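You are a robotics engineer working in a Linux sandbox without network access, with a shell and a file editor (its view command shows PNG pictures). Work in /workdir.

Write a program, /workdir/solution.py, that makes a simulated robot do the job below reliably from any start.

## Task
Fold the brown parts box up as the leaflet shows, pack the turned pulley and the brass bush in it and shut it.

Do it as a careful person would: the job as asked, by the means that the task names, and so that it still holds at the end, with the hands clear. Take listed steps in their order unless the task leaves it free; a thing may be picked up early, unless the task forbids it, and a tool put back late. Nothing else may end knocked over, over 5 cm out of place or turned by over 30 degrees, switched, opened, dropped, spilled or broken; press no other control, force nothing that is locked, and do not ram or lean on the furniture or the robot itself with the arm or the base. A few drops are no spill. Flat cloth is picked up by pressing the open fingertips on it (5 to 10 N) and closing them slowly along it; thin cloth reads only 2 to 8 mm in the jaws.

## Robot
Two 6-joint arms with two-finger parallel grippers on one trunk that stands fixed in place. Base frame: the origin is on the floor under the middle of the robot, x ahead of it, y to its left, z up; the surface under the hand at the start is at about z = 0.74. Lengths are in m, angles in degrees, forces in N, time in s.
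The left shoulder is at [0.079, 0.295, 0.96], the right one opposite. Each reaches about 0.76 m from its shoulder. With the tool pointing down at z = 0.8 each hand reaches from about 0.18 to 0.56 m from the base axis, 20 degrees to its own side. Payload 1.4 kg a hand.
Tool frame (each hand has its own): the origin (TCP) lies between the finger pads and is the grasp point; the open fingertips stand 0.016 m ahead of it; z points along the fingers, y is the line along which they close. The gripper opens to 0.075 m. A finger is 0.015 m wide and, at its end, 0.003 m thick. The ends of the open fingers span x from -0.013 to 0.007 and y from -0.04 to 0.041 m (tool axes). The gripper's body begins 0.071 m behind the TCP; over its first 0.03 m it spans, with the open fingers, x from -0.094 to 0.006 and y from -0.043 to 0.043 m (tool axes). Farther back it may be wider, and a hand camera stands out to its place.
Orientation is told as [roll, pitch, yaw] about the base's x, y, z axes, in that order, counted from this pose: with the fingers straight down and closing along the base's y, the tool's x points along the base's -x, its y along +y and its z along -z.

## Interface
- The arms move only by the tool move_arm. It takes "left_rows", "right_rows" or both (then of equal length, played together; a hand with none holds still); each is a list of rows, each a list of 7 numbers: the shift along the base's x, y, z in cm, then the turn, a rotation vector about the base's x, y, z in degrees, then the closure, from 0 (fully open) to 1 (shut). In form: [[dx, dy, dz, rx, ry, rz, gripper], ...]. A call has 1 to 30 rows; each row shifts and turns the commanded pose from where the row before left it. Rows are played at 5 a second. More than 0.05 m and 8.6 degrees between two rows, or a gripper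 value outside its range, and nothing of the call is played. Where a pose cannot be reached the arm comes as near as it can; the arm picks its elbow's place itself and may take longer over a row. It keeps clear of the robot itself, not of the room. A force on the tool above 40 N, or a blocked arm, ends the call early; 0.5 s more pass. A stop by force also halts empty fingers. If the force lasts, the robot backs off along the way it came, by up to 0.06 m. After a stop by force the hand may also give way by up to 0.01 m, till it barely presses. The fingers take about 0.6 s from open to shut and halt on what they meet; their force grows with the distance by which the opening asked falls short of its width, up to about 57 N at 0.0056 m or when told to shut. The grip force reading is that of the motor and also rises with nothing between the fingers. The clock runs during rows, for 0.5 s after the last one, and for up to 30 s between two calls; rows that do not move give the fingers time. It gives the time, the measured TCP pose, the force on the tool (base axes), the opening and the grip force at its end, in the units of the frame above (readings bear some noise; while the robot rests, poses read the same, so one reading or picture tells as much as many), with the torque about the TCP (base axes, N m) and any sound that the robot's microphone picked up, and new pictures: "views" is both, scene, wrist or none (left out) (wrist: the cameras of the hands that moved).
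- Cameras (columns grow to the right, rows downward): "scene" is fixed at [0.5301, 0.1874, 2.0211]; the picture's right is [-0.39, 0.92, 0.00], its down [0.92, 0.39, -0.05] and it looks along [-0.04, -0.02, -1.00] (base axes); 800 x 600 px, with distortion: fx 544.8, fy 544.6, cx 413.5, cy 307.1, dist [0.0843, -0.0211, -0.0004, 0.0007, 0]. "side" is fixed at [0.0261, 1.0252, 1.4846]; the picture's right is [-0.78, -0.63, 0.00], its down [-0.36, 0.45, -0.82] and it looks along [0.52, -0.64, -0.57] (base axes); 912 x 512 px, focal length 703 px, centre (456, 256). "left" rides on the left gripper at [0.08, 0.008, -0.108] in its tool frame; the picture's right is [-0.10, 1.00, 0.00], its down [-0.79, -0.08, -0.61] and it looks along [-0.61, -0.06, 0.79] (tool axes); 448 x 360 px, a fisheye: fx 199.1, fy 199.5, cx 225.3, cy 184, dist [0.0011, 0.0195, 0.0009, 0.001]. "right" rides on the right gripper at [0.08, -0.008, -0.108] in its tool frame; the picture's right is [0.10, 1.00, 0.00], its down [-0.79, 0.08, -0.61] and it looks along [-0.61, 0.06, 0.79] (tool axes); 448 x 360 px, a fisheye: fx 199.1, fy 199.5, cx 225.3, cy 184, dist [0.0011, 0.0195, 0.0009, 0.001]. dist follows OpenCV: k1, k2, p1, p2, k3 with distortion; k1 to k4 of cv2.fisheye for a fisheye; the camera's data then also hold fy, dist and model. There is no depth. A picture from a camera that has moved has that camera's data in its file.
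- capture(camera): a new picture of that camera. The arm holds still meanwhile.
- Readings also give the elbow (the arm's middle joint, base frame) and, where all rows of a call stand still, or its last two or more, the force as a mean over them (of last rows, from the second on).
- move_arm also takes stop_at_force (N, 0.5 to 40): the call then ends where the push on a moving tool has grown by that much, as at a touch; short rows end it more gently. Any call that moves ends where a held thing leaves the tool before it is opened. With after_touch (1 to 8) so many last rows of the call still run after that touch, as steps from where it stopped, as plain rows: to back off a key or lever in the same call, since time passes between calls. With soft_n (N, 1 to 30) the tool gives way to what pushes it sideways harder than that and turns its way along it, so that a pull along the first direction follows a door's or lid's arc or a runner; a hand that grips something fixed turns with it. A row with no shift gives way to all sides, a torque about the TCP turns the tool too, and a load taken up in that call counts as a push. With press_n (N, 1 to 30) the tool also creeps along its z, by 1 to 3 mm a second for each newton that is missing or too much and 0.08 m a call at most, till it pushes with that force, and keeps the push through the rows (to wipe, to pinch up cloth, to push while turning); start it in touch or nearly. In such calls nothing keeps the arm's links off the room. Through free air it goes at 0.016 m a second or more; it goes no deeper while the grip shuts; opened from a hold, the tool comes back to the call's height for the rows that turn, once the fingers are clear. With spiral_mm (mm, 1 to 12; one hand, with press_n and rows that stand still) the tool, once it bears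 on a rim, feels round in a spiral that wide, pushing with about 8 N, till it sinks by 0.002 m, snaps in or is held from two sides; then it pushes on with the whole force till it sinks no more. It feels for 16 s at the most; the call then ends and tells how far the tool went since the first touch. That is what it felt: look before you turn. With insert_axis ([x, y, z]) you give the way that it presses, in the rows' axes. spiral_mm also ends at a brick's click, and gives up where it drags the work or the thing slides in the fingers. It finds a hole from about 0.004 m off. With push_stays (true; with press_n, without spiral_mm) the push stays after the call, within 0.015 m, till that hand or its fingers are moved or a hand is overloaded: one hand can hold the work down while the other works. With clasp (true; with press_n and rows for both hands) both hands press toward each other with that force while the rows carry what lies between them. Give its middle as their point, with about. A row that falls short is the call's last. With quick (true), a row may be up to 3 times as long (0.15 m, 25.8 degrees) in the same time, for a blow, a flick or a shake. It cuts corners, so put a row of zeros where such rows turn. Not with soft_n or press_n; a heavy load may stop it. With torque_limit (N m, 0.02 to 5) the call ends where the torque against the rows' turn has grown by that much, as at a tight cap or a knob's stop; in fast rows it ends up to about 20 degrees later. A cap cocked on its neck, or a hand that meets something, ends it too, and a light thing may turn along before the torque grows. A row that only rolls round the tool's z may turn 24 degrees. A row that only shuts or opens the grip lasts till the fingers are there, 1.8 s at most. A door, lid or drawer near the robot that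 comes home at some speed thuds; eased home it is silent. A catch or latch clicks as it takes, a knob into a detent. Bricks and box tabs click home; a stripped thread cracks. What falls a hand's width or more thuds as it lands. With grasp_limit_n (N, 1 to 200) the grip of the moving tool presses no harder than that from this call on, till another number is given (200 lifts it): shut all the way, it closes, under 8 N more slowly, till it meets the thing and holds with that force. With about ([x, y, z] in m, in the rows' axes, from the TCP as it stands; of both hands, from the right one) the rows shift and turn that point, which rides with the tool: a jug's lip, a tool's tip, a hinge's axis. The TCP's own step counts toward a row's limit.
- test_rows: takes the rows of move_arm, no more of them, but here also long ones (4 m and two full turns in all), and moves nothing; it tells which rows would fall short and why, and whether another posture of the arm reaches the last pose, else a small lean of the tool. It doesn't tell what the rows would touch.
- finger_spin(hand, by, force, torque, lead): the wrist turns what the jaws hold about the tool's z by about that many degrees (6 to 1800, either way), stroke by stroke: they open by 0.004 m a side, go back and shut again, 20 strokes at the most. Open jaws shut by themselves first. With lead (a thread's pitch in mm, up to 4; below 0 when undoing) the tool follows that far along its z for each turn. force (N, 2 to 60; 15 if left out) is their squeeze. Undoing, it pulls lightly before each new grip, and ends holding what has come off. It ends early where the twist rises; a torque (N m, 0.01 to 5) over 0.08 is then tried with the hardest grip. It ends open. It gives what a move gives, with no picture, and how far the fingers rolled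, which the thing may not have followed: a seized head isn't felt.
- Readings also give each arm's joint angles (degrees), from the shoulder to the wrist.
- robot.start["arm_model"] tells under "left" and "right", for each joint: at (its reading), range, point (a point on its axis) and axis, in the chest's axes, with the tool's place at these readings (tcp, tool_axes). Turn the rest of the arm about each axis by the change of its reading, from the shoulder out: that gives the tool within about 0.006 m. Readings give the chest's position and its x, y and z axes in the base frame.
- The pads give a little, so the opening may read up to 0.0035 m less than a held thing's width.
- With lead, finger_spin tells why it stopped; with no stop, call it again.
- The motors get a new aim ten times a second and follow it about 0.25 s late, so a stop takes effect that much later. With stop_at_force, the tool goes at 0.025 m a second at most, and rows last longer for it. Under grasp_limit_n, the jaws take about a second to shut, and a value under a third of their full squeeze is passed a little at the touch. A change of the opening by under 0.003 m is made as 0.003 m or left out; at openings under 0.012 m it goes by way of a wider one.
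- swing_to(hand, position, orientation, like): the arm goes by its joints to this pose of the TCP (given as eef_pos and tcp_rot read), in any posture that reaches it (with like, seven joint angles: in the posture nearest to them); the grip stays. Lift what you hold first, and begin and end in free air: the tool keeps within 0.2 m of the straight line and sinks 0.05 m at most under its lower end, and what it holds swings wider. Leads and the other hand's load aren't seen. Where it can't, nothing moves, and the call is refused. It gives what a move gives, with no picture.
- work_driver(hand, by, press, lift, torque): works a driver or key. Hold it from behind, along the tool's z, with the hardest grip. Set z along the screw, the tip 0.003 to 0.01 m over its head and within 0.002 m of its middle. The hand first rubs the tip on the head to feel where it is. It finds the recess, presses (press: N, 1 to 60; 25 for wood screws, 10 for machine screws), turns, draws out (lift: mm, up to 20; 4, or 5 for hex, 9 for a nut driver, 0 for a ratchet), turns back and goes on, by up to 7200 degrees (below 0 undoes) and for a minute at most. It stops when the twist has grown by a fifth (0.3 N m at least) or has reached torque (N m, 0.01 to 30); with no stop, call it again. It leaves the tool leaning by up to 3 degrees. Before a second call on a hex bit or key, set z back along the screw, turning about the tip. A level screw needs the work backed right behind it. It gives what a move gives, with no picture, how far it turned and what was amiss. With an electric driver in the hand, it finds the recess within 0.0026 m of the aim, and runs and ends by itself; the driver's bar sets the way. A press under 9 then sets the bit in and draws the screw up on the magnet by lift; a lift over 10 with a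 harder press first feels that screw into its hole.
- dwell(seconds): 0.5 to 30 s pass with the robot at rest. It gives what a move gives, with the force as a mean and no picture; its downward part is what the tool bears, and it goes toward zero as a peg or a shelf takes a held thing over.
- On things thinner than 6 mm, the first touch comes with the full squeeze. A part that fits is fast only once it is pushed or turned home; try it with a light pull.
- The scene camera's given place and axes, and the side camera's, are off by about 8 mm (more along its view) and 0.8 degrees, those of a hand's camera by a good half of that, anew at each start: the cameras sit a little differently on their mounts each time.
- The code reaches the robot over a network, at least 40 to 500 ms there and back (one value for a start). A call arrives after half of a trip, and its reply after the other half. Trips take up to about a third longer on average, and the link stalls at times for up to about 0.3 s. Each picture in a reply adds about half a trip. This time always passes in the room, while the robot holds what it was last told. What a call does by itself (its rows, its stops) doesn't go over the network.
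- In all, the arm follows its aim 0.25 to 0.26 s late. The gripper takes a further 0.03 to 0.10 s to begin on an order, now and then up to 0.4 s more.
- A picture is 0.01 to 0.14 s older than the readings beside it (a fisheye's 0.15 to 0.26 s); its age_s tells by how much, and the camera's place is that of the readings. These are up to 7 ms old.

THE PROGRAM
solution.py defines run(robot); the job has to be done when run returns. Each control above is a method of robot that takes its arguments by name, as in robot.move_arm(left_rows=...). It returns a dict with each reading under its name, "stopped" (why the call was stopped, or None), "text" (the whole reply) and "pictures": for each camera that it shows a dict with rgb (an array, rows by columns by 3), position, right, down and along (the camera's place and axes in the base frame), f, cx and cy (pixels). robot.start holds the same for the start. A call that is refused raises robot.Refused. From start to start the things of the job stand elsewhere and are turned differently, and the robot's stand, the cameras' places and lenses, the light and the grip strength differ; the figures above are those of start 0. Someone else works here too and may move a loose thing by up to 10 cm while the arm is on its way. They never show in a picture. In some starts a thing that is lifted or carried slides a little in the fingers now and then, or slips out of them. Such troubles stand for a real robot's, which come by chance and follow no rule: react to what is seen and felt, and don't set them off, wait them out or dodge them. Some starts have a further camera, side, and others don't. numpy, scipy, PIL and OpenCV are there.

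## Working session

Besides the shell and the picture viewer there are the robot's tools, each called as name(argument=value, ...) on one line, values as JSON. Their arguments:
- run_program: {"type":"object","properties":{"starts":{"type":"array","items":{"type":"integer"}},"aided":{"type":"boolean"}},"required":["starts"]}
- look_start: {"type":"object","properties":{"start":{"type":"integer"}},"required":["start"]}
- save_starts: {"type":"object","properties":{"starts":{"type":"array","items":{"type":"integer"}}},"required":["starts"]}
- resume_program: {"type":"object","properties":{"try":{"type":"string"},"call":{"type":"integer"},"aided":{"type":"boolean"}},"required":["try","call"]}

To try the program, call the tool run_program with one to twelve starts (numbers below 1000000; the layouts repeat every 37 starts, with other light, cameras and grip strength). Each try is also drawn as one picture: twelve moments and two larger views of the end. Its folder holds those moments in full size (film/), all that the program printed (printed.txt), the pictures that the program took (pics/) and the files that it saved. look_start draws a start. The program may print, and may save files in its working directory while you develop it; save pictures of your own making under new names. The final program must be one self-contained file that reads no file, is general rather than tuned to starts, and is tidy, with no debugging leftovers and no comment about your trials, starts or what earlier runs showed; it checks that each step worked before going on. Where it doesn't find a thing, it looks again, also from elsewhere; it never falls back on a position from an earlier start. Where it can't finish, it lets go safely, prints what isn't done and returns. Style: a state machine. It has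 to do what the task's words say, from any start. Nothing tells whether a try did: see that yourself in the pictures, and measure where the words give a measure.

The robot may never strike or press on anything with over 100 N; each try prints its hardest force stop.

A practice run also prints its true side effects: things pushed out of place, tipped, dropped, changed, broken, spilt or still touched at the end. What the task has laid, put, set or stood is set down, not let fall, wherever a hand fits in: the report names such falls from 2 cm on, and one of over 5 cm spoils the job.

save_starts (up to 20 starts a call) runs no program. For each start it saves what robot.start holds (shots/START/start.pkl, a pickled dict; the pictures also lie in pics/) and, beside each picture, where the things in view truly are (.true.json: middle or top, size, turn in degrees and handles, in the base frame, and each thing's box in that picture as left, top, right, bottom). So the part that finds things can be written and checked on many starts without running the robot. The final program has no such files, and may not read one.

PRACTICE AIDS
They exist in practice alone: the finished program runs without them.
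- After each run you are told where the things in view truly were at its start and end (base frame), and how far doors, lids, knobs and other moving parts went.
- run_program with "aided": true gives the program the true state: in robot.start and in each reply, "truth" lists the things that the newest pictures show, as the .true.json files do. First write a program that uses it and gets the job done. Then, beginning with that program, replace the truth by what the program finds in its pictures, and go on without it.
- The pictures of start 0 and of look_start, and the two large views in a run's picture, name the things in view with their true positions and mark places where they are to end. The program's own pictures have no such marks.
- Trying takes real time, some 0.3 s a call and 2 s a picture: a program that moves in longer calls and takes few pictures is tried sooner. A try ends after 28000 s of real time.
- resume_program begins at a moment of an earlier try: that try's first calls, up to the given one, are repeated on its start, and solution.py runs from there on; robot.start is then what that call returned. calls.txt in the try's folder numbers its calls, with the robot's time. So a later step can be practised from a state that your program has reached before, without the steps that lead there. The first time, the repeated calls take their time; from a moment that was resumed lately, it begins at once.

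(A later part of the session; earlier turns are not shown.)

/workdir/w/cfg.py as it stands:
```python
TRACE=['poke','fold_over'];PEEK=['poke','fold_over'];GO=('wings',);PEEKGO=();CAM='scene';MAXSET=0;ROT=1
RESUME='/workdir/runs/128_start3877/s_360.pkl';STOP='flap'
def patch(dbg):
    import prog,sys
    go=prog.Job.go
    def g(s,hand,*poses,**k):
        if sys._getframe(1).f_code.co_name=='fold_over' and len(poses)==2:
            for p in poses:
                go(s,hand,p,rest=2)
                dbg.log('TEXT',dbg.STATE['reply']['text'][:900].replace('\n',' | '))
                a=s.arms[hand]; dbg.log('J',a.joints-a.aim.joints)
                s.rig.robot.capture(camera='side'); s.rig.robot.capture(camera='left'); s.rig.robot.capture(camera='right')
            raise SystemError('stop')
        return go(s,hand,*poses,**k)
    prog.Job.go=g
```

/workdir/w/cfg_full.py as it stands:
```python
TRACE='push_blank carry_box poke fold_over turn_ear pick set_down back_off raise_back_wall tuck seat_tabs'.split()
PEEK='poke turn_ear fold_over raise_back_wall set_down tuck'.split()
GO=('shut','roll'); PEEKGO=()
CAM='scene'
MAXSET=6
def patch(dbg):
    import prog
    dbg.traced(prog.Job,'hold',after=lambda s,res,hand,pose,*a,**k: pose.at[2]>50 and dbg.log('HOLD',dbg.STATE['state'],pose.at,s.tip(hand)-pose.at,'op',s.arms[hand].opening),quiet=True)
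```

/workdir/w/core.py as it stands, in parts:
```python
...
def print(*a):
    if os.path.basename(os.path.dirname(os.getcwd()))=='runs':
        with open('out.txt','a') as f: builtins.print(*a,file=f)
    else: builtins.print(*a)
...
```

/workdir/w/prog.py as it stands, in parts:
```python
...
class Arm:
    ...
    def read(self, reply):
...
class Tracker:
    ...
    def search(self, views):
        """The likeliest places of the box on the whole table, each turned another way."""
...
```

```bash
cd /workdir; cat src/f_poses.py src/e_rig.py
```

```text
# ---------------------------------------------------------------- poses at the box, in the box frame

SIDE_NAME = {-1: 'left', 1: 'right'}
END_NAME = {-1: 'front', 1: 'back'}
EARS = (1, -1), (1, 1), (-1, -1), (-1, 1)
WALL_UP, EAR_IN, WALL_TOP = 88, 76, 61


def pressing(x, y, turn, z=CARD):
    return Pose(vec(x, y, z), turn, 0)


def jaws(front, lean, opening, force=NO_FORCE, step=8):
    """Jaws that open along Y and point toward +Y by `lean`, with the front finger's tip at a point."""
    return Pose(front + vec(0, cos(lean), sin(lean)) * opening / 2, pointing(0, lean, Y), opening, force, step)


def pinch(name, point, along, angles, flip, opening=0, step=15):
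    """The pads on both faces of a panel, at a point and pointing in a direction given on the flat blank."""
    R, shift = panel_frame(name, angles)
    y, z = flip * R[:, 2], R @ along
    return Pose(R @ vec(*point, CARD / 2) + shift, np.column_stack([cross(y, z), y, z]), opening, step=step)


def ear_name(sx, sy):
    return f'{SIDE_NAME[sx]} {END_NAME[sy]} ear'


def ear_pinch(sx, sy, angle, flip, opening=0, lift=0, side=WALL_UP):
    name = ear_name(sx, sy)
    return pinch(name, (sx * (127 + lift), sy * 96.3), -sx * X, {name: angle, PANELS[name].parent: side}, flip, opening)


def ear_holder(sx, sy):
    return pressing(-55 * sx, 12 - 124 * sy, pointing(90 - 90 * sx, tilt=20))


def wall_pinch(sx, flip, opening=0, lift=0):
    name = SIDE_NAME[sx] + ' side'
    return pinch(name, (sx * (128 + lift), 0), -sx * X, {name: 90}, flip, opening)


def flap_pinch(back_wall, flap, opening, out=0, lid=0):
    angles = {'back wall': back_wall, 'lid': lid, 'flap': min(flap, 120 - back_wall - lid)}
    along = vec(sin(8), -cos(8))
    return pinch('flap', (vec(22, 263) - out * along)[:2], along, angles, -1, opening, 12)


def lid_push(back_wall, lid, force=0., gap=0, lower=0):
    """Shut fingers behind the lid, near its far end or lower down."""
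    angles, turn = {'back wall': back_wall, 'lid': lid}, pointing(0, 38 + .15 * lid, -Y)
    _, along, across = panel_frame('lid', angles)[0].T
    inward = -turn[:, 2] if back_wall + lid < 52 else along
    at = folded('lid', vec(0, 232.5), angles) - (21 + .15 * lid + lower) * inward - (2 + gap) * across
    drag = along * np.interp(back_wall, [30, 70], [2, 0]) * (force > 0)
    return Pose(np.maximum(at, (-np.inf, -np.inf, 13)), turn, 0, across * force - drag, 14)


class Fold:
    """Poses of one fingertip that raises a panel lying on the table about its hinge."""

    POKE_LEAN = 9

    def __init__(self, name, length, heading, holder, end, lean=25, tilt=0, jam=0, hinge=None, opening=37.6, crease=150,
                 thrust=9):
        self.opening, self.crease, self.thrust = opening, crease, thrust
        self.name, self.length, self.heading, self.holder, self.end = name, length, heading, holder, end
        self.lean, self.tilt, self.jam, self.out = lean, tilt, jam, PANELS[name].out
        self.holding = 3 * self.out - 25 * Z
        self.hinge = vec(*PANELS[name].hinge[:2]) if hinge is None else hinge

    def ray(self, angle):
        return self.out * cos(angle) + Z * sin(angle)

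    def polar(self, at):
        return np.hypot((at - self.hinge) @ self.out, at[2]), atan2(at[2], (at - self.hinge) @ self.out)

    def pose(self, at, lean, force=NO_FORCE, step=8, tilt=0):
        turn = pointing(self.heading, lean, -self.out, tilt)
        return Pose(at, turn, self.opening, force, step, pad_point(turn, self.out, self.opening))

    def beyond(self, distance, height, lean=POKE_LEAN, force=NO_FORCE, step=5):
        return self.pose(self.hinge + self.out * (self.length + distance) + Z * height, lean, force, step)

    def poke(self, angle, push, lift, grow=0):
        """The pad pressed against the cut edge, which it takes along by friction."""
        at = self.hinge + self.ray(angle) * (self.length + grow * angle / 60)
        lean = self.POKE_LEAN - .4 * max(0, angle - 30)
        return self.pose(at, lean, lift * self.ray(angle + 90) - push * self.ray(angle), 6)

    def push(self, angle, start=9, load=1, gap=0):
        """The fingertip under the raised edge, then behind the panel."""
        along, across = self.ray(angle), self.ray(angle + 90)
        under = max(0, self.length * sin(min(start, 14)) - 1) / cos(self.lean)
        depth = np.interp(angle, [40, 80], [under, max(under, 12)])
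        clear = CARD / 2 + gap + 3 * max(0, sin(angle - 90 + self.lean))
        edge = self.hinge + Z * CARD / 2 + along * self.length
        at = edge - across * clear - depth * self.ray(max(angle, 90 - self.lean))
        bending = self.crease * np.radians(.4 * angle + 8) / (self.length - depth) * np.clip((angle - start) / 15, 0, 1)
        force = across * (bending + self.jam * max(0, angle - 131)) - along * np.interp(angle, [40, 70, 100], [5, 2, 0])
        return self.pose(at, self.lean, load * force, 8, self.tilt * np.interp(angle, [40, 100], [0, 1]))

    def key_poses(self):
        return [self.beyond(12, 0), self.beyond(8, 0, self.lean), self.push(90), self.push(self.end)]


SIDES = {SIDE_NAME[sx]: Fold(SIDE_NAME[sx] + ' side', 58.2, 90, pressing(-46 * sx, 0, pointing(90, 17, sx * X)), 150,
                             jam=.5) for sx in (-1, 1)}
WINGS = {SIDE_NAME[sx]: Fold(SIDE_NAME[sx] + ' wing', 49.8, 90, pressing(-25 * sx, 180, pointing(90, 28, sx * X, 15)),
                             162, lean=28, tilt=15) for sx in (-1, 1)}
FLAP = Fold('flap', 50, 0, pressing(0, 152, pointing(0, 25, Y)), 103, thrust=14)
INNER_WALL = Fold('inner wall', 60.6, 0, pressing(-19, 12, pointing(0, 15, -Y)), 85, hinge=vec(0, -123), thrust=11)
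FRONT_WALL = Fold('front wall', 60, 0, INNER_WALL.holder, 86, lean=38, opening=0, crease=300)
FRONT_START = FRONT_WALL.beyond(65, 12, FRONT_WALL.lean, step=20)
ROLL_HOLDER = pressing(-25, 100, pointing(0, 15, -Y))
TOP_HOLDER = Pose(vec(0, -59, WALL_TOP), pointing(0, 38, Y), 7)
OFF_THE_TOP = Pose(vec(0, -160, 70), TOP_HOLDER.turn, 0)
BEFORE_TUCK = Pose(vec(0, -117, 148), TOP_HOLDER.turn, 58, step=25)
BACKSTOP = pressing(0, 62, pointing(0, 26, -Y), 0)
ON_THE_LID = pressing(0, -25, pointing(0), WALL_TOP + CARD)
LAYING_BACK = [Pose(vec(-22, y, z), pointing(0, lean, Y), 0, -force * Z, 8) for y, z, lean, force in (
    (-20, 85, 38, 0), (85, 72, 38, 0), (112, 55, 34, 0), (140, 32, 30, 0), (160, 12, 25, 0), (165, CARD, 25, 8))]


# Shut fingers under the inner wall that lift the front wall off the table with it.
CURL = [FRONT_WALL.pose(vec(0, y, z), FRONT_WALL.lean, vec(0, 3, 1) * load)
        for y, z, load in ((-132, 10, 0), (-127, 23, .5), (-122, 35, 1), (-116, 44, 1))]


def roll(front_wall, bend, lean, opening=None, load=1):
    """Jaws astride the front wall: the rear finger rolls the inner wall over, the front one backs the wall."""
    angles = {'front wall': front_wall, 'wall top': bend / 2, 'inner wall': bend / 2}
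    rear = folded('inner wall', vec(10, -161.4), angles)
    opening = opening or min(70, (rear[1] + 64.5) / cos(lean))
    force = panel_frame('inner wall', angles)[0][:, 2] * min(4, bend / 15 + 1) * load
    return jaws(rear - vec(0, cos(lean), sin(lean)) * opening, lean, opening, force, 6)


ROLL_UP = [roll(*row) for row in (
    (50, 35, 30, 55), (60, 48, 30, 55), (68, 62, 30, 55), (74, 76, 30, 55), (80, 88, 30, 55), (85, 100, 30))]
ROLL_OVER = [roll(88, 112, 28), roll(90, 72, 38)._replace(force=3 * Y), roll(90, 100, 30), roll(90, 112, 28),
             roll(90, 125, 24), roll(90, 140, 20)]
ROLL_DOWN = [roll(90, 152, 14), roll(90, 162, 9), roll(90, 170, 5)]


def astride(height, opening, lean=0, force=NO_FORCE):
    """Jaws round the rolled front wall, the front finger against its outside."""
    return Pose(vec(10, -63.5 + max(opening, 11) / 2, height), pointing(0, lean, Y), opening, force, 4)


OVER_THE_ROLL = shifted(astride(14, 50), 0, -9, 0)._replace(step=8)


class Tuck:
    """Open jaws astride the flap's crease: the front tip bends the flap in, the rear one brings the lid down."""

    FLAP_ARM, LID_ARM, LID_LENGTH, LID_TORQUE = 30, 78, 113, 70

    def __init__(self, lid, flap):
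        angles, give = {'back wall': 89, 'lid': lid, 'flap': flap}, vec(0, 2)
        self.front = folded('flap', vec(0, 232.5 + self.FLAP_ARM), angles) + give
        self.rear = folded('lid', vec(0, 119.6 + self.LID_ARM), angles) + give
        _, self.along_flap, across_flap = panel_frame('flap', angles)[0].T
        self.across_lid, self.flap = panel_frame('lid', angles)[0][:, 2], flap
        push = np.interp(flap, [55, 70, 95, 120], [0, 55, 95, 105]) / self.FLAP_ARM
        self.on_flap = across_flap * push
        self.lacking = self.LID_TORQUE - push * (self.FLAP_ARM + self.LID_LENGTH * cos(flap))
        self.across_flap = across_flap

    def front_only(self, lean, opening, gap=0):
        force = self.on_flap + self.along_flap * self.lacking / (self.LID_LENGTH * sin(self.flap))
        return jaws(self.front - gap * self.across_flap, lean, opening, force * (gap == 0))

    def both(self):
        line = self.rear - self.front
        force = self.on_flap + self.across_lid * self.lacking / self.LID_ARM
        return jaws(self.front, atan2(line[2], line[1]), norm(line), force)

    def rear_only(self, lean, opening, force):
        return jaws(self.rear - vec(0, cos(lean), sin(lean)) * opening, lean, opening, force)


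def round_part(at, height, heading, tilt):
    """Open jaws round a part that lies on the table."""
    turn = pointing(heading, tilt=tilt)
    return Pose(at + vec(*5 * turn[:2, 2], height), turn, FULL_OPENING, step=8)


def part_in_box(part, at, tilt=PACKING_TILT, heading=0):
    return Pose(at + Z * (CARD + part.grip), pointing(heading, tilt=tilt), step=8)


# ---------------------------------------------------------------- moving

def raised(pose, height, **changes):
    return pose._replace(at=pose.at + height * Z, force=NO_FORCE, **changes)


def shifted(pose, *shift):
    return pose._replace(at=pose.at + shift)


def azimuth(arm, at):
    return atan2(at[..., 1] - arm.root[1], at[..., 0] - arm.root[0])


def outward(arm, at, tilt=0, spin=0, lean=0, opening=None):
    """A world pose in which the hand faces away from its shoulder, or is spun or leant from there."""
    heading = azimuth(arm, at)
    ahead, aside = about_z(heading).T[:2]
    turn = rotation(cross(ahead, Z) * tilt) @ pointing(heading + spin, lean, aside)
    return Pose(at, turn, opening)


class Rig:
    """Plays the moves of both arms and finds free ways for them."""

    def __init__(self, robot, room):
        self.robot, self.room = robot, room
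        self.arms = {hand: Arm(hand, robot.start) for hand in HANDS}
        self.carrying, self.heard, self.slack = False, '', set()
        self.clutter = np.empty((0, 3))

    def take(self, reply):
        for arm in self.arms.values():
            arm.read(reply)
        self.heard += ''.join(line for line in reply['text'].splitlines() if line.startswith('heard'))
        if reply.get('stopped'):
            self.slack = set(HANDS)
            for arm in self.arms.values():
                arm.forget_command()
        return reply

    def play(self, hand, steps, rest=0, resumes=4, **options):
        """Sends steps as rows. A hand whose command a stop has reset takes up its last aim again."""
        arm, steps = self.arms[hand], steps + steps[-1:] * rest
        hands, self.slack = self.slack | {hand}, set()
        rows, origins = {name: [] for name in hands}, []
        for number, step in enumerate(steps):
            moves = {name: self.arms[name].row(step if name == hand else self.arms[name].aim) for name in hands}
            parts = int(max(max(norm(move[:3]) / 4.9, norm(move[3:]) / 8.5) for move in moves.values())) + 1
            origins += [number] * parts
            for name, move in moves.items():
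                grip = float(np.clip(1 - self.arms[name].aim.opening / FULL_OPENING, 0, 1))
                rows[name] += [[*map(float, move / parts), grip]] * parts
        for first in range(0, len(origins), 30):
            chunk = {name + '_rows': rows[name][first:first + 30] for name in hands}
            reply = self.take(self.robot.move_arm(**chunk, views='none', **options))
            if reply['stopped']:
                nearest = min(origins[first:first + 30], key=lambda number: norm(steps[number].joints - arm.joints))
                arm.aim = steps[nearest]
                if 'held thing' in reply['stopped'] and self.carrying:
                    raise Setback('the part slipped out of the fingers')
                if 'held thing' not in reply['stopped'] or not resumes:
                    raise Setback(reply['stopped'])
                return self.play(hand, steps[nearest:], 0, resumes - 1, **options)
            if 'out of reach' in reply['text']:
                self.resync(hand)
                raise NoWay(f'the {hand} arm fell short')

    def resync(self, hand):
        """Makes the robot's command and this program's record of it agree again, if need be a little farther out."""
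        arm = self.arms[hand]
        for shift in (0, 0, 0), (15, 0, 5), (30, 0, 20), (0, 0, 40):
            position, R = arm.reading[0] + shift, arm.reading[1]
            S = R @ DOWN
            angles = atan2(S[2, 1], S[2, 2]), atan2(-S[2, 0], np.hypot(*S[:2, 0])), atan2(S[1, 0], S[0, 0])
            arm.command, arm.heading_on = (position, R), np.zeros(6)
            arm.aim = arm.aim._replace(joints=arm.solve(position, R, arm.joints, arm.chain)[0], force=NO_FORCE)
            with suppress(self.robot.Refused):
                return self.take(self.robot.swing_to(hand=hand, position=((position + TABLE_TOP) / 1e3).tolist(),
                                                     orientation=list(map(float, angles))))
        arm.aim = arm.aim._replace(joints=arm.joints)
        arm.forget_command()

    def move(self, hand, poses, rest=0, **options):
        self.play(hand, self.arms[hand].steps(poses), rest, **options)

    def wait(self, seconds):
        self.take(self.robot.dwell(seconds=seconds))

    def picture(self, camera):
        return self.robot.capture(camera=camera)['pictures'][camera]

    def margin(self, hand, tcp, R):
        """How many mm TCP poses are from the arm's limits, the trunk and the leaflet; and the balls round the arm."""
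        _, balls, margin = self.arms[hand].posture(tcp, R)
        return np.minimum(margin, self.room.gap(balls) - 10), balls

    def margin_of(self, hand, pose):
        return self.margin(hand, pose.at - pose.turn @ pose.point, pose.turn)[0]

    def partner_balls(self, hand):
        partner = self.arms[other(hand)]
        return partner.unfold(*partner.command)[1]

    def apart(self, hand, pose):
        balls = self.margin(hand, pose.at - pose.turn @ pose.point, pose.turn)[1]
        return gap_between(balls, self.partner_balls(hand))

    def clearance(self, hand, way):
        """The least distance to the other arm, the room and the clutter at each of these joint angles."""
        tcp, R = map(np.array, zip(*(self.arms[hand].true(joints)[:2] for joints in way)))
        margin, balls = self.margin(hand, tcp, R)
        apart = gap_between(balls, self.partner_balls(hand)) - 10
        tips = np.stack([tcp + R @ (TIP + (0, y, 0)) for y in (-38, 0, 38)], 1)
        lowest = np.concatenate([tips, balls[:, 1:9], balls[:, 10:12]], 1)
        floor = lowest[..., 2].min(1) - 10
        if len(self.clutter):
            floor = np.minimum(floor, norm(lowest[:, :, None] - self.clutter).min((1, 2)) - 15)
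        return np.minimum(np.minimum(margin + 10, apart), floor)

    def fly(self, hand, pose, rest=0):
        """Goes to a world pose in free air: up, across by the joints, and down."""
        arm = self.arms[hand]
        start, end = arm.aim.joints, arm.joints_for(pose)
        enough = min(25, *self.clearance(hand, [start, end]) - 4)
        best = -np.inf, None
        for vias in self.detours(arm, arm.aimed(pose.point), pose, start, end):
            stops = [start, *vias, end]
            way = [a + (b - a) * part for a, b in zip(stops, stops[1:]) if abs(b - a).max() > .01
                   for part in np.linspace(0, 1, int(abs(b - a).max() / 6) + 2)[1:]] or [end]
            best = max(best, (self.clearance(hand, way).min(), way), key=lambda entry: entry[0])
            if best[0] >= enough:
                break
        if best[0] < min(enough, 5):
            raise NoWay(f'the {hand} hand finds no free way')
        openings = [arm.aim.opening] * (len(best[1]) // 3) + [arm.aim.opening if pose.opening is None else pose.opening]
        self.play(hand, [Step(joints, openings[min(k, len(openings) - 1)], NO_FORCE, pose.point)
                         for k, joints in enumerate(best[1])], rest)

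    def detours(self, arm, here, there, start, end):
        """Lists of joint angles to pass on the way, the shortest first."""
        def joints(pose, near=None):
            margin = arm.posture(pose.at - pose.turn @ pose.point, pose.turn)[2]
            return [arm.joints_for(pose, near)] if margin > 0 else []

        yield []
        spin = np.eye(6)[5] * (end[5] - start[5])
        for height in 110, 170, 240, 310:
            up, down = (joints(raised(pose, max(0, height - pose.at[2])), near) or [near]
                        for pose, near in ((here, start), (there, end)))
            yield from (up + down, up + [up[0] + spin] + down, up + [down[0] - spin] + down)
            for x, share in product((270, 340), (.5, 1, 0)):
                at = vec(x, here.at[1] + share * (there.at[1] - here.at[1]), height + 30)
                yield up + joints(outward(arm, at, 10)) + down

    def park(self, hand):
        """Takes a hand to its own side, as far from the work as the leaflet allows."""
        def merit(pose):
            away = norm((self.clutter - pose.at)[:, :2]).min(initial=200)
            return min(self.margin_of(hand, pose), 40) + .15 * away - .05 * pose.at[2] - .02 * abs(pose.at[1])

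        side = 1 if hand == 'left' else -1
        self.fly(hand, max((outward(self.arms[hand], vec(x, side * y, z), opening=0) for z in (170, 290)
                            for x, y in ((290, 300), (250, 350), (240, 420), (200, 490))), key=merit))
```

```bash
cd /workdir; w/gl2 128_start3871 | grep -n "seat_tabs\|click" | head -40; w/gl2 128_start3871 | sed -n '/seat_tabs/,+22p' | head -50 | cut -c1-180
```

```text
127: 354 seat_tabs
143: 369 seat_tabs
159: 384 seat_tabs
175: 400 seat_tabs
191: 417 seat_tabs
214: 443 SETBACK the tabs have not clicked home @ enter:1813 roll:1977
222: 460 seat_tabs
242: 479 seat_tabs
248: 485   TEXT heard: click, click
 354 seat_tabs
 355   go r [10.0 -48.5 9.0] miss [4.4 -0.2 7.2] op 28.5 /1 F [1.6 0.2 2.3]
 356   go r [10.0 -50.5 9.0] miss [3.9 0.3 6.5] op 25.9 /2 F [2.1 0.7 2.3]
 357   go r [10.0 -52.5 9.0] miss [4.3 0.3 6.7] op 22.6 /3 F [1.8 1.2 3.4]
 358   go r [10.0 -54.5 9.0] miss [4.2 1.3 7.3] op 19.6 /19 F [-0.1 -0.3 1.4]
 359   go r [10.0 -56.5 9.0] miss [4.3 1.9 7.9] op 15.9 /18 F [1.3 0.2 1.7]
 360   go r [10.0 -58.0 9.0] miss [3.9 -0.3 7.2] op 8.5 /41 F [1.3 2.0 0.9]
 361   go r [10.0 -58.0 9.0] miss [3.9 -0.3 7.2] op 8.5 /41 F [2.2 1.5 1.6]
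 362   go r [10.0 -58.0 14.2] miss [3.6 -1.1 1.5] op 8.5 /41 F [-1.0 0.4 1.6]
 363   go r [10.0 -58.0 13.7] miss [3.6 -1.0 0.4] op 8.5 /41 F [-0.0 2.3 13.3]
 364   go r [10.0 -58.0 14.0] miss [3.8 -0.8 2.7] op 8.5 /41 F [-2.5 0.2 -1.9]
 365   go r [10.0 -51.5 14.0] miss [2.0 -0.7 2.7] op 23.7 /0 F [-1.3 -0.9 1.0]
 366   go r [10.0 -51.5 22.0] miss [1.0 -1.4 0.6] op 23.7 /0 F [-0.3 -0.3 -1.3]
 367   go r [10.0 -58.0 22.0] miss [1.2 0.6 0.5] op 12.9 /6 F [1.4 1.4 -0.1]
 368   go r [10.0 -58.0 22.5] miss [1.1 0.4 0.1] op 12.9 /7 F [1.7 1.3 -0.3]
 369   go r [10.0 -51.5 22.5] miss [1.6 -0.6 2.8] op 24.1 /1 F [-2.1 -1.1 0.3]
 369 seat_tabs
 370   go r [10.0 -48.5 9.0] miss [3.5 0.1 2.8] op 30.0 /1 F [-0.1 -0.7 2.5]
 371   go r [10.0 -50.5 9.0] miss [4.6 -0.1 3.5] op 26.3 /0 F [0.6 1.6 1.1]
 372   go r [10.0 -52.5 9.0] miss [4.0 -0.3 2.6] op 21.5 /0 F [1.3 1.2 0.9]
 373   go r [10.0 -54.5 9.0] miss [4.0 -0.1 2.6] op 18.1 /5 F [1.3 -0.1 -0.3]
 374   go r [10.0 -56.5 9.0] miss [3.8 0.4 2.5] op 14.1 /7 F [1.3 0.4 1.3]
 375   go r [10.0 -58.0 9.0] miss [4.0 -0.8 2.7] op 8.5 /51 F [2.4 1.6 1.0]
 384 seat_tabs
 385   go r [10.0 -48.5 9.0] miss [5.5 0.0 6.4] op 30.0 /1 F [0.1 -0.6 2.8]
 386   go r [10.0 -50.5 9.0] miss [5.9 -0.9 6.2] op 25.2 /0 F [1.1 0.7 1.5]
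 387   go r [10.0 -52.5 9.0] miss [5.6 -0.4 5.2] op 21.1 /1 F [0.9 1.8 0.3]
 388   go r [10.0 -54.5 9.0] miss [5.5 -0.4 4.7] op 17.8 /3 F [1.2 1.6 1.3]
 390   go r [10.0 -56.5 9.0] miss [5.0 0.8 4.4] op 13.7 /6 F [1.7 0.7 1.8]
 391   go r [10.0 -58.0 9.0] miss [5.3 -0.4 4.7] op 9.2 /10 F [3.1 1.1 1.6]
 392   go r [10.0 -58.0 9.0] miss [5.2 -0.4 4.7] op 8.1 /60 F [0.5 1.2 1.0]
 393   go r [10.0 -58.0 11.7] miss [4.6 -1.2 1.3] op 8.1 /60 F [0.6 1.1 3.5]
 394   go r [10.0 -58.0 11.0] miss [4.7 -1.3 0.1] op 8.1 /60 F [1.5 2.8 14.5]
 395   go r [10.0 -58.0 11.1] miss [5.1 -1.0 2.3] op 8.1 /60 F [-2.6 -0.1 0.1]
 396   go r [10.0 -51.5 11.1] miss [4.6 0.1 3.6] op 23.7 /1 F [-0.9 -2.3 1.6]
 397   go r [10.0 -51.5 22.0] miss [4.0 0.5 -2.2] op 23.7 /0 F [0.7 -0.5 -1.6]
 398   go r [10.0 -58.0 22.0] miss [4.3 2.5 -1.6] op 14.4 /8 F [2.7 2.0 0.1]
 399   go r [10.0 -58.0 20.4] miss [3.5 2.0 -1.2] op 14.4 /7 F [-0.5 0.7 -0.1]
 400   go r [10.0 -51.5 20.4] miss [3.5 -0.1 1.4] op 23.7 /1 F [-2.0 -1.1 -0.3]
 400 seat_tabs
 401   go r [10.0 -48.5 9.0] miss [3.7 0.4 5.3] op 30.0 /1 F [-1.4 -1.7 2.0]
 402   go r [10.0 -50.5 9.0] miss [3.5 -0.5 3.2] op 24.8 /1 F [1.7 0.1 0.3]
 403   go r [10.0 -52.5 9.0] miss [3.4 -0.1 3.1] op 21.1 /1 F [2.1 0.7 -0.1]
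 405   go r [10.0 -54.5 9.0] miss [2.5 0.1 2.3] op 17.4 /3 F [0.4 0.7 0.2]
 407   go r [10.0 -56.5 9.0] miss [2.6 0.5 2.4] op 13.3 /6 F [-0.4 -0.7 -0.1]
 408   go r [10.0 -58.0 9.0] miss [3.3 -0.3 2.9] op 8.9 /12 F [1.0 1.1 -0.7]
 417 seat_tabs
 418   go r [10.0 -48.5 9.0] miss [2.5 0.2 4.6] op 30.0 /0 F [-1.5 -2.2 1.4]
 419   go r [10.0 -50.5 9.0] miss [3.0 -0.6 4.0] op 24.8 /0 F [0.4 0.9 1.7]
 420   go r [10.0 -52.5 9.0] miss [2.4 -0.1 2.2] op 21.1 /1 F [1.9 1.0 1.0]
```

```bash
cd /workdir; cat > w/t40.py <<'E'
import re,glob,sys
for d in sorted(glob.glob('runs/12[38]_start*')+glob.glob('runs/119_start*')):
    try: L=open(d+'/out.txt').read().splitlines()
    except: continue
    out=[];cur=None;rel=False
    for i,l in enumerate(L):
        if 'seat_tabs' in l and 'SETBACK' not in l:
            cur={'z':None,'click':'','phase':0}; out.append(cur)
        elif cur is not None:
            m=re.search(r'go r \[10.0 -58.0 9.0\] miss \[(\S+) (\S+) (\S+)\] op (\S+)',l)
            if m and cur['phase']==0: cur['z']=9+float(m[3]); cur['x']=float(m[1]); cur['op']=float(m[4])
            if '-51.5 22.0' in l: cur['phase']=1
            if 'click' in l and 'heard' in l: cur['click']+='%d:%d '%(cur['phase'],l.count('click'))
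            if 'wings' in l or 'fold_over' in l: cur=None
    print(d[5:],' | '.join('z%.1f x%.1f o%.1f %s'%(c['z'],c['x'],c['op'],c['click']) if c['z'] is not None else '?' for c in out))
E
python3 w/t40.py
```

```text
119_start3778 ? | ? | ? | ?
119_start3781 ? | ?
119_start3782 ? | ?
119_start3787 ? | ? | ? | ?
119_start3788 ? | ?
119_start3791 ? | ?
119_start3793 ? | ? | ? | ?
119_start3794 ? | ?
119_start3796 ? | ? | ? | ?
119_start3798 ? | ?
119_start3805 ? | ?
119_start3808 ? | ? | ? | ? | ? | ? | ? | ? | ? | ?
123_start3811 z12.7 x2.9 o8.8 1:2 
123_start3817 z12.4 x4.8 o8.4  | z5.8 x1.2 o8.4 1:2 
123_start3820 z13.5 x3.2 o8.4 1:2 
123_start3832 z13.1 x2.9 o8.8 1:2 
123_start3834 z15.1 x3.8 o8.5  | z8.2 x-1.5 o8.8  | z6.3 x-1.1 o8.3  | z7.4 x-0.5 o8.5  | z7.9 x-1.7 o8.5 1:2 
123_start3836 z11.2 x3.3 o8.4 1:2 
123_start3838 z13.5 x2.6 o8.9 1:2 
123_start3839 z14.7 x4.5 o8.3  | z7.0 x1.7 o8.8 1:2 
123_start3844 z14.0 x3.3 o8.6 1:2 
123_start3845 z19.1 x3.2 o8.6 1:2 
123_start3846 
123_start3847 z13.6 x4.5 o8.4  | z6.0 x0.4 o8.8 1:2 
128_start3848 z15.9 x4.0 o8.6  | z10.7 x3.5 o8.6 1:2 
128_start3849 z12.4 x4.3 o8.7 1:2 
128_start3850 z14.4 x4.4 o8.8 1:2 
128_start3853 z15.0 x4.4 o8.7 1:2 
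128_start3857 z10.7 x3.7 o8.6 1:2 
128_start3859 z12.4 x3.7 o8.4  | z7.0 x0.6 o8.6 1:2 
128_start3861 z13.2 x3.1 o8.6 1:2 
128_start3871 z16.2 x3.9 o8.5  | z11.7 x4.0 o8.5  | z13.7 x5.2 o8.1  | z11.1 x3.5 o8.1  | z10.8 x2.3 o8.1  | z7.6 x-1.0 o8.5  | z7.4 x-0.6 o8.5 0:2 
128_start3877 z10.8 x2.7 o9.0 1:2 
128_start3880 z12.6 x2.5 o8.6 1:2 
128_start3883 z12.3 x2.8 o8.3  | z5.9 x-2.1 o8.8 1:2 
128_start3884 z10.4 x3.5 o8.4  | z3.6 x0.8 o8.6 1:2 
```

```bash
cd /workdir; grep -n "seat_tabs" -A1 runs/123_start3834/out.txt | head -30 | cut -c1-200; sed -n '/seat_tabs/,+70p' runs/123_start3834/out.txt | head -80 | cut -c1-170
```

```text
141: 376  863.5 seat_tabs
142- 377  865.0   go r [10.0 -48.5 9.0] miss [1.9 -0.1 4.5] op 29.7 /1 F [1.2 1.8 1.5]
--
162: 396  895.5 seat_tabs
163- 397  897.1   go r [10.0 -48.5 9.0] miss [-3.4 -1.5 -0.7] op 30.2 /0 F [0.5 -0.4 -0.9]
--
182: 415  930.1 seat_tabs
183- 416  931.8   go r [10.0 -48.5 9.0] miss [-0.7 -0.5 0.1] op 29.7 /0 F [-1.6 -0.8 1.0]
--
202: 434  959.5 seat_tabs
203- 435  961.2   go r [10.0 -48.5 9.0] miss [1.7 0.1 1.6] op 29.7 /0 F [-1.3 -1.3 0.6]
--
222: 453  988.9 seat_tabs
223- 454  990.6   go r [10.0 -48.5 9.0] miss [1.2 -0.8 0.8] op 29.7 /0 F [-1.1 -1.7 -0.1]
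 376  863.5 seat_tabs
 377  865.0   go r [10.0 -48.5 9.0] miss [1.9 -0.1 4.5] op 29.7 /1 F [1.2 1.8 1.5]
 378  866.5   go r [10.0 -50.5 9.0] miss [1.8 -0.0 4.3] op 25.7 /11 F [2.2 0.4 2.6]
 379  868.6   STOPPED stopped in row 4 (right hand): the held thing left the tool; the commanded pose is now the measured one
 380  870.3   go r [10.0 -52.5 9.0] miss [1.7 0.1 5.6] op 22.0 /1 F [-1.9 0.4 0.5]
 381  871.8   go r [10.0 -54.5 9.0] miss [2.9 -1.5 6.0] op 17.7 /0 F [-0.6 1.1 0.3]
 382  873.3   go r [10.0 -56.5 9.0] miss [4.0 0.1 6.0] op 13.8 /0 F [0.3 1.0 -0.5]
 383  874.8   go r [10.0 -58.0 9.0] miss [3.9 0.5 6.0] op 9.0 /10 F [2.5 1.5 2.7]
 384  876.4   go r [10.0 -58.0 9.0] miss [3.8 0.5 6.1] op 8.5 /60 F [3.8 2.0 2.1]
 385  877.9   go r [10.0 -58.0 13.1] miss [3.3 -0.4 1.4] op 8.5 /60 F [1.4 0.4 1.8]
 386  879.6   go r [10.0 -58.0 12.5] miss [3.4 -0.7 0.2] op 8.3 /61 F [0.6 2.3 13.4]
 387  881.5   go r [10.0 -58.0 12.8] miss [3.6 0.1 2.2] op 8.3 /60 F [-2.2 0.2 -2.0]
 388  883.0   go r [10.0 -51.5 12.8] miss [-0.2 -2.5 1.0] op 24.3 /0 F [-1.1 -1.6 1.1]
 389  884.5   go r [10.0 -51.5 22.0] miss [-1.2 -3.0 -0.4] op 24.3 /0 F [0.0 -1.0 -0.7]
 390  886.6   go r [10.0 -58.0 22.0] miss [-1.4 -0.5 -1.5] op 10.3 /8 F [0.2 0.6 -0.9]
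 391  888.0   go r [10.0 -58.0 18.5] miss [-2.1 -0.6 -0.1] op 10.0 /8 F [-0.2 0.8 8.9]
 392  889.5   go r [10.0 -58.0 16.4] miss [-2.0 -0.5 -0.2] op 10.3 /8 F [0.2 1.5 12.6]
 393  890.8   go r [10.0 -58.0 14.2] miss [-2.7 -0.7 -2.0] op 10.5 /9 F [0.6 0.9 13.8]
 394  892.1   go r [10.0 -58.0 10.2] miss [-3.1 -1.0 -7.3] op 10.5 /10 F [0.3 0.8 15.5]
 395  894.0   go r [10.0 -58.0 2.9] miss [-2.6 -0.3 0.8] op 10.3 /7 F [-0.4 0.8 5.4]
 396  895.5   go r [10.0 -51.5 2.9] miss [-1.7 -0.9 1.2] op 24.3 /0 F [-2.4 -1.3 1.7]
 396  895.5 seat_tabs
 397  897.1   go r [10.0 -48.5 9.0] miss [-3.4 -1.5 -0.7] op 30.2 /0 F [0.5 -0.4 -0.9]
 398  898.6   go r [10.0 -50.5 9.0] miss [-2.6 -0.7 -0.8] op 26.2 /0 F [2.0 1.2 -0.8]
 399  900.1   go r [10.0 -52.5 9.0] miss [-2.0 0.1 -0.7] op 22.2 /0 F [1.6 1.7 -0.9]
 400  901.6   go r [10.0 -54.5 9.0] miss [-2.2 0.3 -1.2] op 18.2 /0 F [1.2 1.1 -0.6]
 401  903.1   go r [10.0 -56.5 9.0] miss [-1.8 -0.1 -0.9] op 14.3 /0 F [1.3 1.4 -1.0]
 402  904.5   go r [10.0 -58.0 9.0] miss [-1.5 -0.4 -0.8] op 8.8 /28 F [2.4 2.1 0.4]
 403  910.8   go r [10.0 -58.0 9.0] miss [-1.5 -0.6 -0.8] op 8.8 /28 F [1.8 1.8 0.1]
 404  912.3   go r [10.0 -58.0 6.2] miss [-2.3 -1.0 -0.3] op 8.8 /28 F [0.4 0.9 10.5]
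 405  913.6   go r [10.0 -58.0 5.9] miss [-2.1 -0.6 0.7] op 8.8 /28 F [-1.1 -0.5 4.7]
 406  915.1   go r [10.0 -51.5 5.9] miss [-1.2 0.0 1.6] op 23.8 /0 F [-0.7 -0.9 0.6]
 407  917.0   go r [10.0 -51.5 22.0] miss [-1.5 -0.2 -1.8] op 23.8 /0 F [-0.8 -0.6 -0.8]
 408  919.7   go r [10.0 -58.0 22.0] miss [-1.2 0.2 -0.3] op 8.8 /27 F [2.4 1.3 0.0]
 409  921.2   go r [10.0 -58.0 19.7] miss [-1.8 -0.3 -1.0] op 8.8 /27 F [0.3 1.6 7.3]
 410  922.7   go r [10.0 -58.0 16.7] miss [-1.9 -0.4 1.2] op 8.8 /28 F [-0.7 1.1 12.0]
 411  924.0   go r [10.0 -58.0 15.9] miss [-2.0 -0.8 1.3] op 8.8 /27 F [1.2 2.3 17.5]
 412  925.2   go r [10.0 -58.0 15.2] miss [-2.3 -0.8 1.2] op 8.8 /28 F [-0.4 0.4 22.1]
 413  926.5   go r [10.0 -58.0 14.4] miss [-3.0 -1.0 0.8] op 8.8 /28 F [0.5 1.3 24.6]
 414  928.6   go r [10.0 -58.0 15.3] miss [-1.0 0.1 3.9] op 8.8 /28 F [0.2 0.7 4.2]
 415  930.1   go r [10.0 -51.5 15.3] miss [-2.3 -1.4 1.6] op 23.8 /0 F [-2.5 -0.8 -0.4]
 415  930.1 seat_tabs
 416  931.8   go r [10.0 -48.5 9.0] miss [-0.7 -0.5 0.1] op 29.7 /0 F [-1.6 -0.8 1.0]
 417  933.3   go r [10.0 -50.5 9.0] miss [-1.8 -0.8 -0.6] op 25.7 /0 F [1.4 0.5 -0.6]
 418  934.8   go r [10.0 -52.5 9.0] miss [-3.1 -0.2 -1.6] op 21.7 /0 F [1.0 1.0 -1.2]
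 419  936.2   go r [10.0 -54.5 9.0] miss [-2.2 -0.8 -1.7] op 17.7 /0 F [1.0 -0.1 -1.6]
 420  937.7   go r [10.0 -56.5 9.0] miss [-1.3 -0.6 -2.9] op 13.8 /0 F [1.8 0.7 -1.3]
 421  939.2   go r [10.0 -58.0 9.0] miss [-1.1 0.0 -2.8] op 9.0 /10 F [1.1 1.7 0.0]
 422  940.9   go r [10.0 -58.0 9.0] miss [-1.1 -0.2 -2.7] op 8.3 /60 F [1.1 2.3 0.4]
 423  942.4   go r [10.0 -58.0 4.3] miss [-1.7 -0.5 -0.7] op 8.3 /60 F [-0.1 1.5 12.0]
 424  943.6   go r [10.0 -58.0 3.6] miss [-1.5 -0.3 1.0] op 8.3 /60 F [-1.9 0.2 6.1]
 425  945.2   go r [10.0 -51.5 3.6] miss [0.6 -0.8 1.3] op 24.3 /0 F [-1.5 -1.3 0.1]
 426  947.1   go r [10.0 -51.5 22.0] miss [-0.1 -1.2 -2.6] op 24.3 /0 F [-0.5 0.3 -0.8]
 427  949.1   go r [10.0 -58.0 22.0] miss [-1.7 -0.6 -1.6] op 8.8 /35 F [2.0 1.2 0.5]
 428  950.6   go r [10.0 -58.0 18.4] miss [-2.1 -0.7 -0.0] op 8.8 /35 F [0.3 -0.1 7.8]
 429  952.1   go r [10.0 -58.0 16.4] miss [-2.2 -1.0 1.3] op 8.8 /34 F [0.6 1.4 14.4]
 430  953.4   go r [10.0 -58.0 15.8] miss [-2.3 -0.9 1.5] op 8.8 /34 F [1.0 1.9 18.8]
 431  954.7   go r [10.0 -58.0 15.3] miss [-2.7 -1.2 1.3] op 8.8 /35 F [-0.9 1.7 21.5]
 432  956.0   go r [10.0 -58.0 14.6] miss [-2.9 -1.2 1.1] op 8.8 /35 F [-1.0 1.9 26.1]
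 433  958.0   go r [10.0 -58.0 15.7] miss [-1.6 -0.6 3.8] op 8.8 /35 F [-0.4 1.5 2.0]
 434  959.5   go r [10.0 -51.5 15.7] miss [0.7 -0.7 2.5] op 23.8 /0 F [-1.1 -1.2 0.6]
 434  959.5 seat_tabs
 435  961.2   go r [10.0 -48.5 9.0] miss [1.7 0.1 1.6] op 29.7 /0 F [-1.3 -1.3 0.6]
 436  962.7   go r [10.0 -50.5 9.0] miss [-1.8 -1.9 -1.1] op 25.7 /0 F [1.3 -0.3 -0.4]
 437  964.2   go r [10.0 -52.5 9.0] miss [-1.5 -0.1 -0.9] op 21.7 /0 F [0.4 2.0 -0.9]
 438  965.7   go r [10.0 -54.5 9.0] miss [-1.4 -0.3 -1.0] op 17.7 /0 F [1.4 0.3 -0.1]
 439  967.2   go r [10.0 -56.5 9.0] miss [-0.8 -1.1 -1.2] op 13.8 /0 F [1.5 2.0 -0.9]
 440  968.6   go r [10.0 -58.0 9.0] miss [-0.6 -0.7 -1.5] op 9.2 /10 F [1.4 1.0 -0.3]
 441  970.1   go r [10.0 -58.0 9.0] miss [-0.5 -0.8 -1.6] op 8.5 /60 F [0.9 0.9 -0.7]
 442  971.6   go r [10.0 -58.0 5.4] miss [-1.0 -1.0 -0.1] op 8.5 /60 F [1.1 0.3 11.4]
 443  972.9   go r [10.0 -58.0 5.3] miss [-0.7 -0.5 0.8] op 8.5 /60 F [-2.2 -0.6 4.2]
 453  988.9 seat_tabs
 454  990.6   go r [10.0 -48.5 9.0] miss [1.2 -0.8 0.8] op 29.7 /0 F [-1.1 -1.7 -0.1]
 455  992.1   go r [10.0 -50.5 9.0] miss [-1.7 -1.9 -2.2] op 25.7 /0 F [1.9 1.6 -0.5]
 456  993.5   go r [10.0 -52.5 9.0] miss [-2.1 -0.9 -1.8] op 21.7 /0 F [0.8 1.3 -0.6]
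 457  995.0   go r [10.0 -54.5 9.0] miss [-2.0 -0.3 -1.9] op 17.7 /0 F [1.7 0.8 -0.3]
 458  996.5   go r [10.0 -56.5 9.0] miss [-1.4 -0.3 -1.8] op 13.8 /0 F [1.9 1.3 -1.3]
 459  998.0   go r [10.0 -58.0 9.0] miss [-1.7 0.0 -1.1] op 9.2 /10 F [1.9 1.1 0.6]
 460  999.7   go r [10.0 -58.0 9.0] miss [-1.7 -0.2 -1.1] op 8.5 /60 F [1.8 1.7 0.7]
 461 1001.2   go r [10.0 -58.0 5.9] miss [-2.0 -0.4 -0.6] op 8.5 /59 F [0.5 0.6 9.5]
```

```bash
cd /workdir; cp w/cfg_full.py w/cfg.py; ./build; cat solution.py; rm -rf /tmp/src_131; cp -r src /tmp/src_131
```

```text
import sys
sys.path.insert(0, '/workdir/w')
def run(robot):
    import dbg
    dbg.run(robot)
```

run_program(starts=[3914,3917,3899,3888,3889,3891,3892,3893,3895,3897,3900,3901], aided=true)

```text
start 3914: the program ran to its end; ended at 1386 s after 613 calls; force stops 0; side effects: none; picture: runs/131_start3914/film.png
truly, at the start (base frame, m): brown parts box middle [0.38, -0.04, 0.741], turned -109.0 degrees; turned pulley middle [0.439, -0.313, 0.748], turned -30.0 degrees; brown parts box inside top [0.381, -0.04, 0.743], turned -109.0 degrees; brass bush middle [0.318, -0.257, 0.749], turned 129.0 degrees; brown parts box wall top middle [0.264, 0.001, 0.741], turned to -0.0 degrees (shut 90.0, open 0.0); brown parts box front wall middle [0.294, -0.01, 0.741], turned to -0.0 degrees (shut 90.0, open 0.0); brown parts box inner wall middle [0.234, 0.012, 0.741], turned to -0.0 degrees (shut 90.0, open 0.0); brown parts box left front ear middle [0.337, 0.103, 0.741], turned to -0.0 degrees (shut 90.0, open 0.0); brown parts box right front ear middle [0.257, -0.124, 0.741], turned to -0.0 degrees (shut 90.0, open 0.0); brown parts box right back ear middle [0.423, -0.182, 0.741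], turned to 0.0 degrees (shut 90.0, open 0.0); brown parts box right side middle [0.34, -0.154, 0.741], turned to -0.0 degrees (shut 90.0, open 0.0); brown parts box left side middle [0.42, 0.074, 0.741], turned to -0.0 degrees (shut 90.0, open 0.0); brown parts box right lid wing middle [0.513, -0.201, 0.741], turned to 0.0 degrees (shut 90.0, open 0.0); brown parts box back wall middle [0.466, -0.07, 0.741], turned to -0.0 degrees (shut 90.0, open 0.0); brown parts box left back ear middle [0.502, 0.045, 0.741], turned to 0.0 degrees (shut 90.0, open 0.0); brown parts box lid middle [0.546, -0.098, 0.741], turned to -0.0 degrees (shut 90.0, open 0.0)
truly, at the end (base frame, m): brown parts box middle [0.341, -0.172, 0.741], turned 9.0 degrees; turned pulley middle [0.302, -0.176, 0.751], turned -18.0 degrees; brown parts box inside top [0.34, -0.17, 0.743], turned 9.0 degrees; brass bush middle [0.366, -0.164, 0.752], turned 104.0 degrees; leaflet middle [0.524, 0.401, 0.873], turned -104.0 degrees; brown parts box left front ear middle [0.289, -0.24, 0.771], turned to 89.6 degrees (shut 90.0, open 0.0); brown parts box wall top middle [0.35, -0.23, 0.8], turned to 81.6 degrees (shut 90.0, open 0.0); brown parts box front wall middle [0.351, -0.233, 0.771], turned to 89.6 degrees (shut 90.0, open 0.0); brown parts box left side middle [0.25, -0.187, 0.771], turned to 89.8 degrees (shut 90.0, open 0.0); brown parts box left lid wing middle [0.258, -0.181, 0.78], turned to 100.1 degrees (shut 90.0, open 0.0); brown parts box inner wall middle [0.349, -0.226, 0.772], turned to 97.6 degrees (shut 90.0, open 0.0); brown parts box lid flap middle [0.349, -0.222, 0.777], turned to 88.4 degrees (shut 90.0, open 0.0); brown parts box lid middle [0.339, -0.165, 0.8], turned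 to 91.3 degrees (shut 90.0, open 0.0); brown parts box right front ear middle [0.412, -0.22, 0.771], turned to 89.6 degrees (shut 90.0, open 0.0); brown parts box left back ear middle [0.27, -0.124, 0.771], turned to 89.5 degrees (shut 90.0, open 0.0); brown parts box back wall middle [0.331, -0.11, 0.771], turned to 87.8 degrees (shut 90.0, open 0.0)
truly, parts that move: brown parts box wall top turns from 90 (shut) to 0 (open) degrees: -0 at the start, -0 to 97.4 on the way, 81.6 at the end; brown parts box front wall turns from 90 (shut) to 0 (open) degrees: -0 at the start, -0.5 to 90.9 on the way, 89.6 at the end; brown parts box inner wall turns from 90 (shut) to 0 (open) degrees: -0 at the start, -0 to 111.4 on the way, 97.6 at the end; brown parts box left front ear turns from 90 (shut) to 0 (open) degrees: -0 at the start, -34.5 to 139.7 on the way, 89.6 at the end; brown parts box right front ear turns from 90 (shut) to 0 (open) degrees: -0 at the start, -45.2 to 138.9 on the way, 89.6 at the end; brown parts box right back ear turns from 90 (shut) to 0 (open) degrees: 0 at the start, -45.1 to 148.1 on the way, 89.6 at the end; brown parts box right side turns from 90 (shut) to 0 (open) degrees: -0 at the start, -0 to 151.3 on the way, 89.2 at the end; brown parts box left side turns from 90 (shut) to 0 (open) degrees: -0 at the start, -0 to 148.6 on the way, 89.8 at the end
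The box is folded, packed and shut.

start 3917: the program ran to its end; ended at 1569 s after 708 calls; force stops 3, the hardest at 40 N; side effects: none; picture: runs/131_start3917/film.png
truly, at the start (base frame, m): brown parts box middle [0.348, 0.081, 0.741], turned -154.0 degrees; turned pulley middle [0.266, -0.115, 0.748], turned 175.0 degrees; brown parts box inside top [0.349, 0.079, 0.743], turned -154.0 degrees; brass bush middle [0.244, -0.22, 0.749], turned -104.0 degrees; brown parts box right lid wing middle [0.33, -0.127, 0.741], turned to 0.0 degrees (shut 90.0, open 0.0); brown parts box right back ear middle [0.279, -0.051, 0.741], turned to 0.0 degrees (shut 90.0, open 0.0); brown parts box right side middle [0.24, 0.028, 0.741], turned to -0.0 degrees (shut 90.0, open 0.0); brown parts box lid middle [0.426, -0.077, 0.741], turned to -0.0 degrees (shut 90.0, open 0.0); brown parts box right front ear middle [0.201, 0.106, 0.741], turned to -0.0 degrees (shut 90.0, open 0.0); brown parts box back wall middle [0.388, 0.0, 0.741], turned to -0.0 degrees (shut 90.0, open 0.0); brown parts box front wall middle [0.308, 0.162, 0.741], turned to -0.0 degrees (shut 90.0, open 0.0); brown parts box lid flap middle [0.462, -0.15, 0.741], turned to -0.0 degrees (shut 90.0, open 0.0); brown parts box wall top middle [0.293, 0.191, 0.741], turned to -0.0 degrees (shut 90.0, open 0.0); brown parts box inner wall middle [0.279, 0.22, 0.741], turned to -0.0 degrees (shut 90.0, open 0.0); brown parts box left lid wing middle [0.524, -0.032, 0.741], turned to 0.0 degrees (shut 90.0, open 0.0); brown parts box left side middle [0.456, 0.134, 0.741], turned to -0.0 degrees (shut 90.0, open 0.0)
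truly, at the end (base frame, m): brown parts box middle [0.356, -0.087, 0.741], turned 10.0 degrees; turned pulley middle [0.318, -0.09, 0.751], turned 91.0 degrees; brown parts box inside top [0.355, -0.085, 0.743], turned 10.0 degrees; brown parts box left front ear middle [0.304, -0.155, 0.771], turned to 89.6 degrees (shut 90.0, open 0.0); brown parts box wall top middle [0.366, -0.144, 0.8], turned to 80.6 degrees (shut 90.0, open 0.0); brown parts box front wall middle [0.366, -0.147, 0.771], turned to 89.6 degrees (shut 90.0, open 0.0); brown parts box inner wall middle [0.365, -0.14, 0.772], turned to 98.6 degrees (shut 90.0, open 0.0); brown parts box lid flap middle [0.364, -0.136, 0.776], turned to 88.1 degrees (shut 90.0, open 0.0); brown parts box left side middle [0.265, -0.102, 0.771], turned to 89.5 degrees (shut 90.0, open 0.0); brown parts box left lid wing middle [0.272, -0.097, 0.779], turned to 97.9 degrees (shut 90.0, open 0.0); brown parts box lid middle [0.354, -0.079, 0.8], turned to 91.7 degrees (shut 90.0, open 0.0); brown parts box right front ear middle [0.427, -0.133, 0.77], turned to 89.6 degrees (shut 90.0, open 0.0); leaflet middle [0.598, 0.381, 0.873], turned -85.0 degrees; brown parts box left back ear middle [0.284, -0.04, 0.771], turned to 89.5 degrees (shut 90.0, open 0.0); brown parts box back wall middle [0.345, -0.025, 0.771], turned to 87.8 degrees (shut 90.0, open 0.0); brown parts box right back ear middle [0.407, -0.018, 0.77], turned to 89.5 degrees (shut 90.0, open 0.0)
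truly, parts that move: brown parts box right lid wing turns from 90 (shut) to 0 (open) degrees: 0 at the start, -0.1 to 166.1 on the way, 97.9 at the end; brown parts box right back ear turns from 90 (shut) to 0 (open) degrees: 0 at the start, -32.3 to 148.2 on the way, 89.5 at the end; brown parts box right side turns from 90 (shut) to 0 (open) degrees: -0 at the start, -0 to 148.1 on the way, 90.4 at the end; brown parts box lid turns from 90 (shut) to 0 (open) degrees: -0 at the start, -0.1 to 91.7 on the way, 91.7 at the end; brown parts box right front ear turns from 90 (shut) to 0 (open) degrees: -0 at the start, -32.3 to 139.6 on the way, 89.6 at the end; brown parts box back wall turns from 90 (shut) to 0 (open) degrees: -0 at the start, -1.5 to 90.4 on the way, 87.8 at the end; brown parts box front wall turns from 90 (shut) to 0 (open) degrees: -0 at the start, -0.1 to 90.4 on the way, 89.6 at the end; brown parts box lid flap turns from 90 (shut) to 0 (open) degrees: -0 at the start, -0 to 105.8 on the way, 88.1 at the end
clear: the fingers have missed the bush
front_wall: stopped in row 5 (right hand): the force on the tool passed its limit at 40 N (the readings are from after the stop); the commanded pose is now the measured one
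front_wall: stopped in row 5 (right hand): the force on the tool passed its limit at 40 N (the readings are from after the stop); the commanded pose is now the measured one
wings: stopped in row 7 (left hand): the force on the tool passed its limit at 40 N (the readings are from after the stop); the commanded pose is now the measured one
The box is folded, packed and shut.

start 3899: the program ran to its end; ended at 1463 s after 608 calls; force stops 0; side effects: none; picture: runs/131_start3899/film.png
truly, at the start (base frame, m): brown parts box middle [0.275, 0.247, 0.741], turned -31.0 degrees; turned pulley middle [0.331, -0.037, 0.748], turned -54.0 degrees; brown parts box inside top [0.276, 0.248, 0.743], turned -31.0 degrees; brass bush middle [0.403, 0.058, 0.749], turned -99.0 degrees; brown parts box back wall middle [0.321, 0.325, 0.741], turned to -0.0 degrees (shut 90.0, open 0.0); brown parts box left side middle [0.171, 0.308, 0.741], turned to -0.0 degrees (shut 90.0, open 0.0); brown parts box left back ear middle [0.216, 0.384, 0.741], turned to 0.0 degrees (shut 90.0, open 0.0); brown parts box front wall middle [0.229, 0.169, 0.741], turned to -0.0 degrees (shut 90.0, open 0.0); brown parts box right side middle [0.379, 0.185, 0.741], turned to -0.0 degrees (shut 90.0, open 0.0); brown parts box lid middle [0.365, 0.399, 0.741], turned to -0.0 degrees (shut 90.0, open 0.0); brown parts box right back ear middle [0.424, 0.261, 0.741], turned to 0.0 degrees (shut 90.0, open 0.0); brown parts box wall top middle [0.213, 0.141, 0.741], turned to -0.0 degrees (shut 90.0, open 0.0); brown parts box left front ear middle [0.127, 0.233, 0.741], turned to -0.0 degrees (shut 90.0, open 0.0); brown parts box left lid wing middle [0.274, 0.456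, 0.741], turned to 0.0 degrees (shut 90.0, open 0.0); brown parts box right front ear middle [0.334, 0.11, 0.741], turned to -0.0 degrees (shut 90.0, open 0.0); brown parts box inner wall middle [0.196, 0.113, 0.741], turned to -0.0 degrees (shut 90.0, open 0.0)
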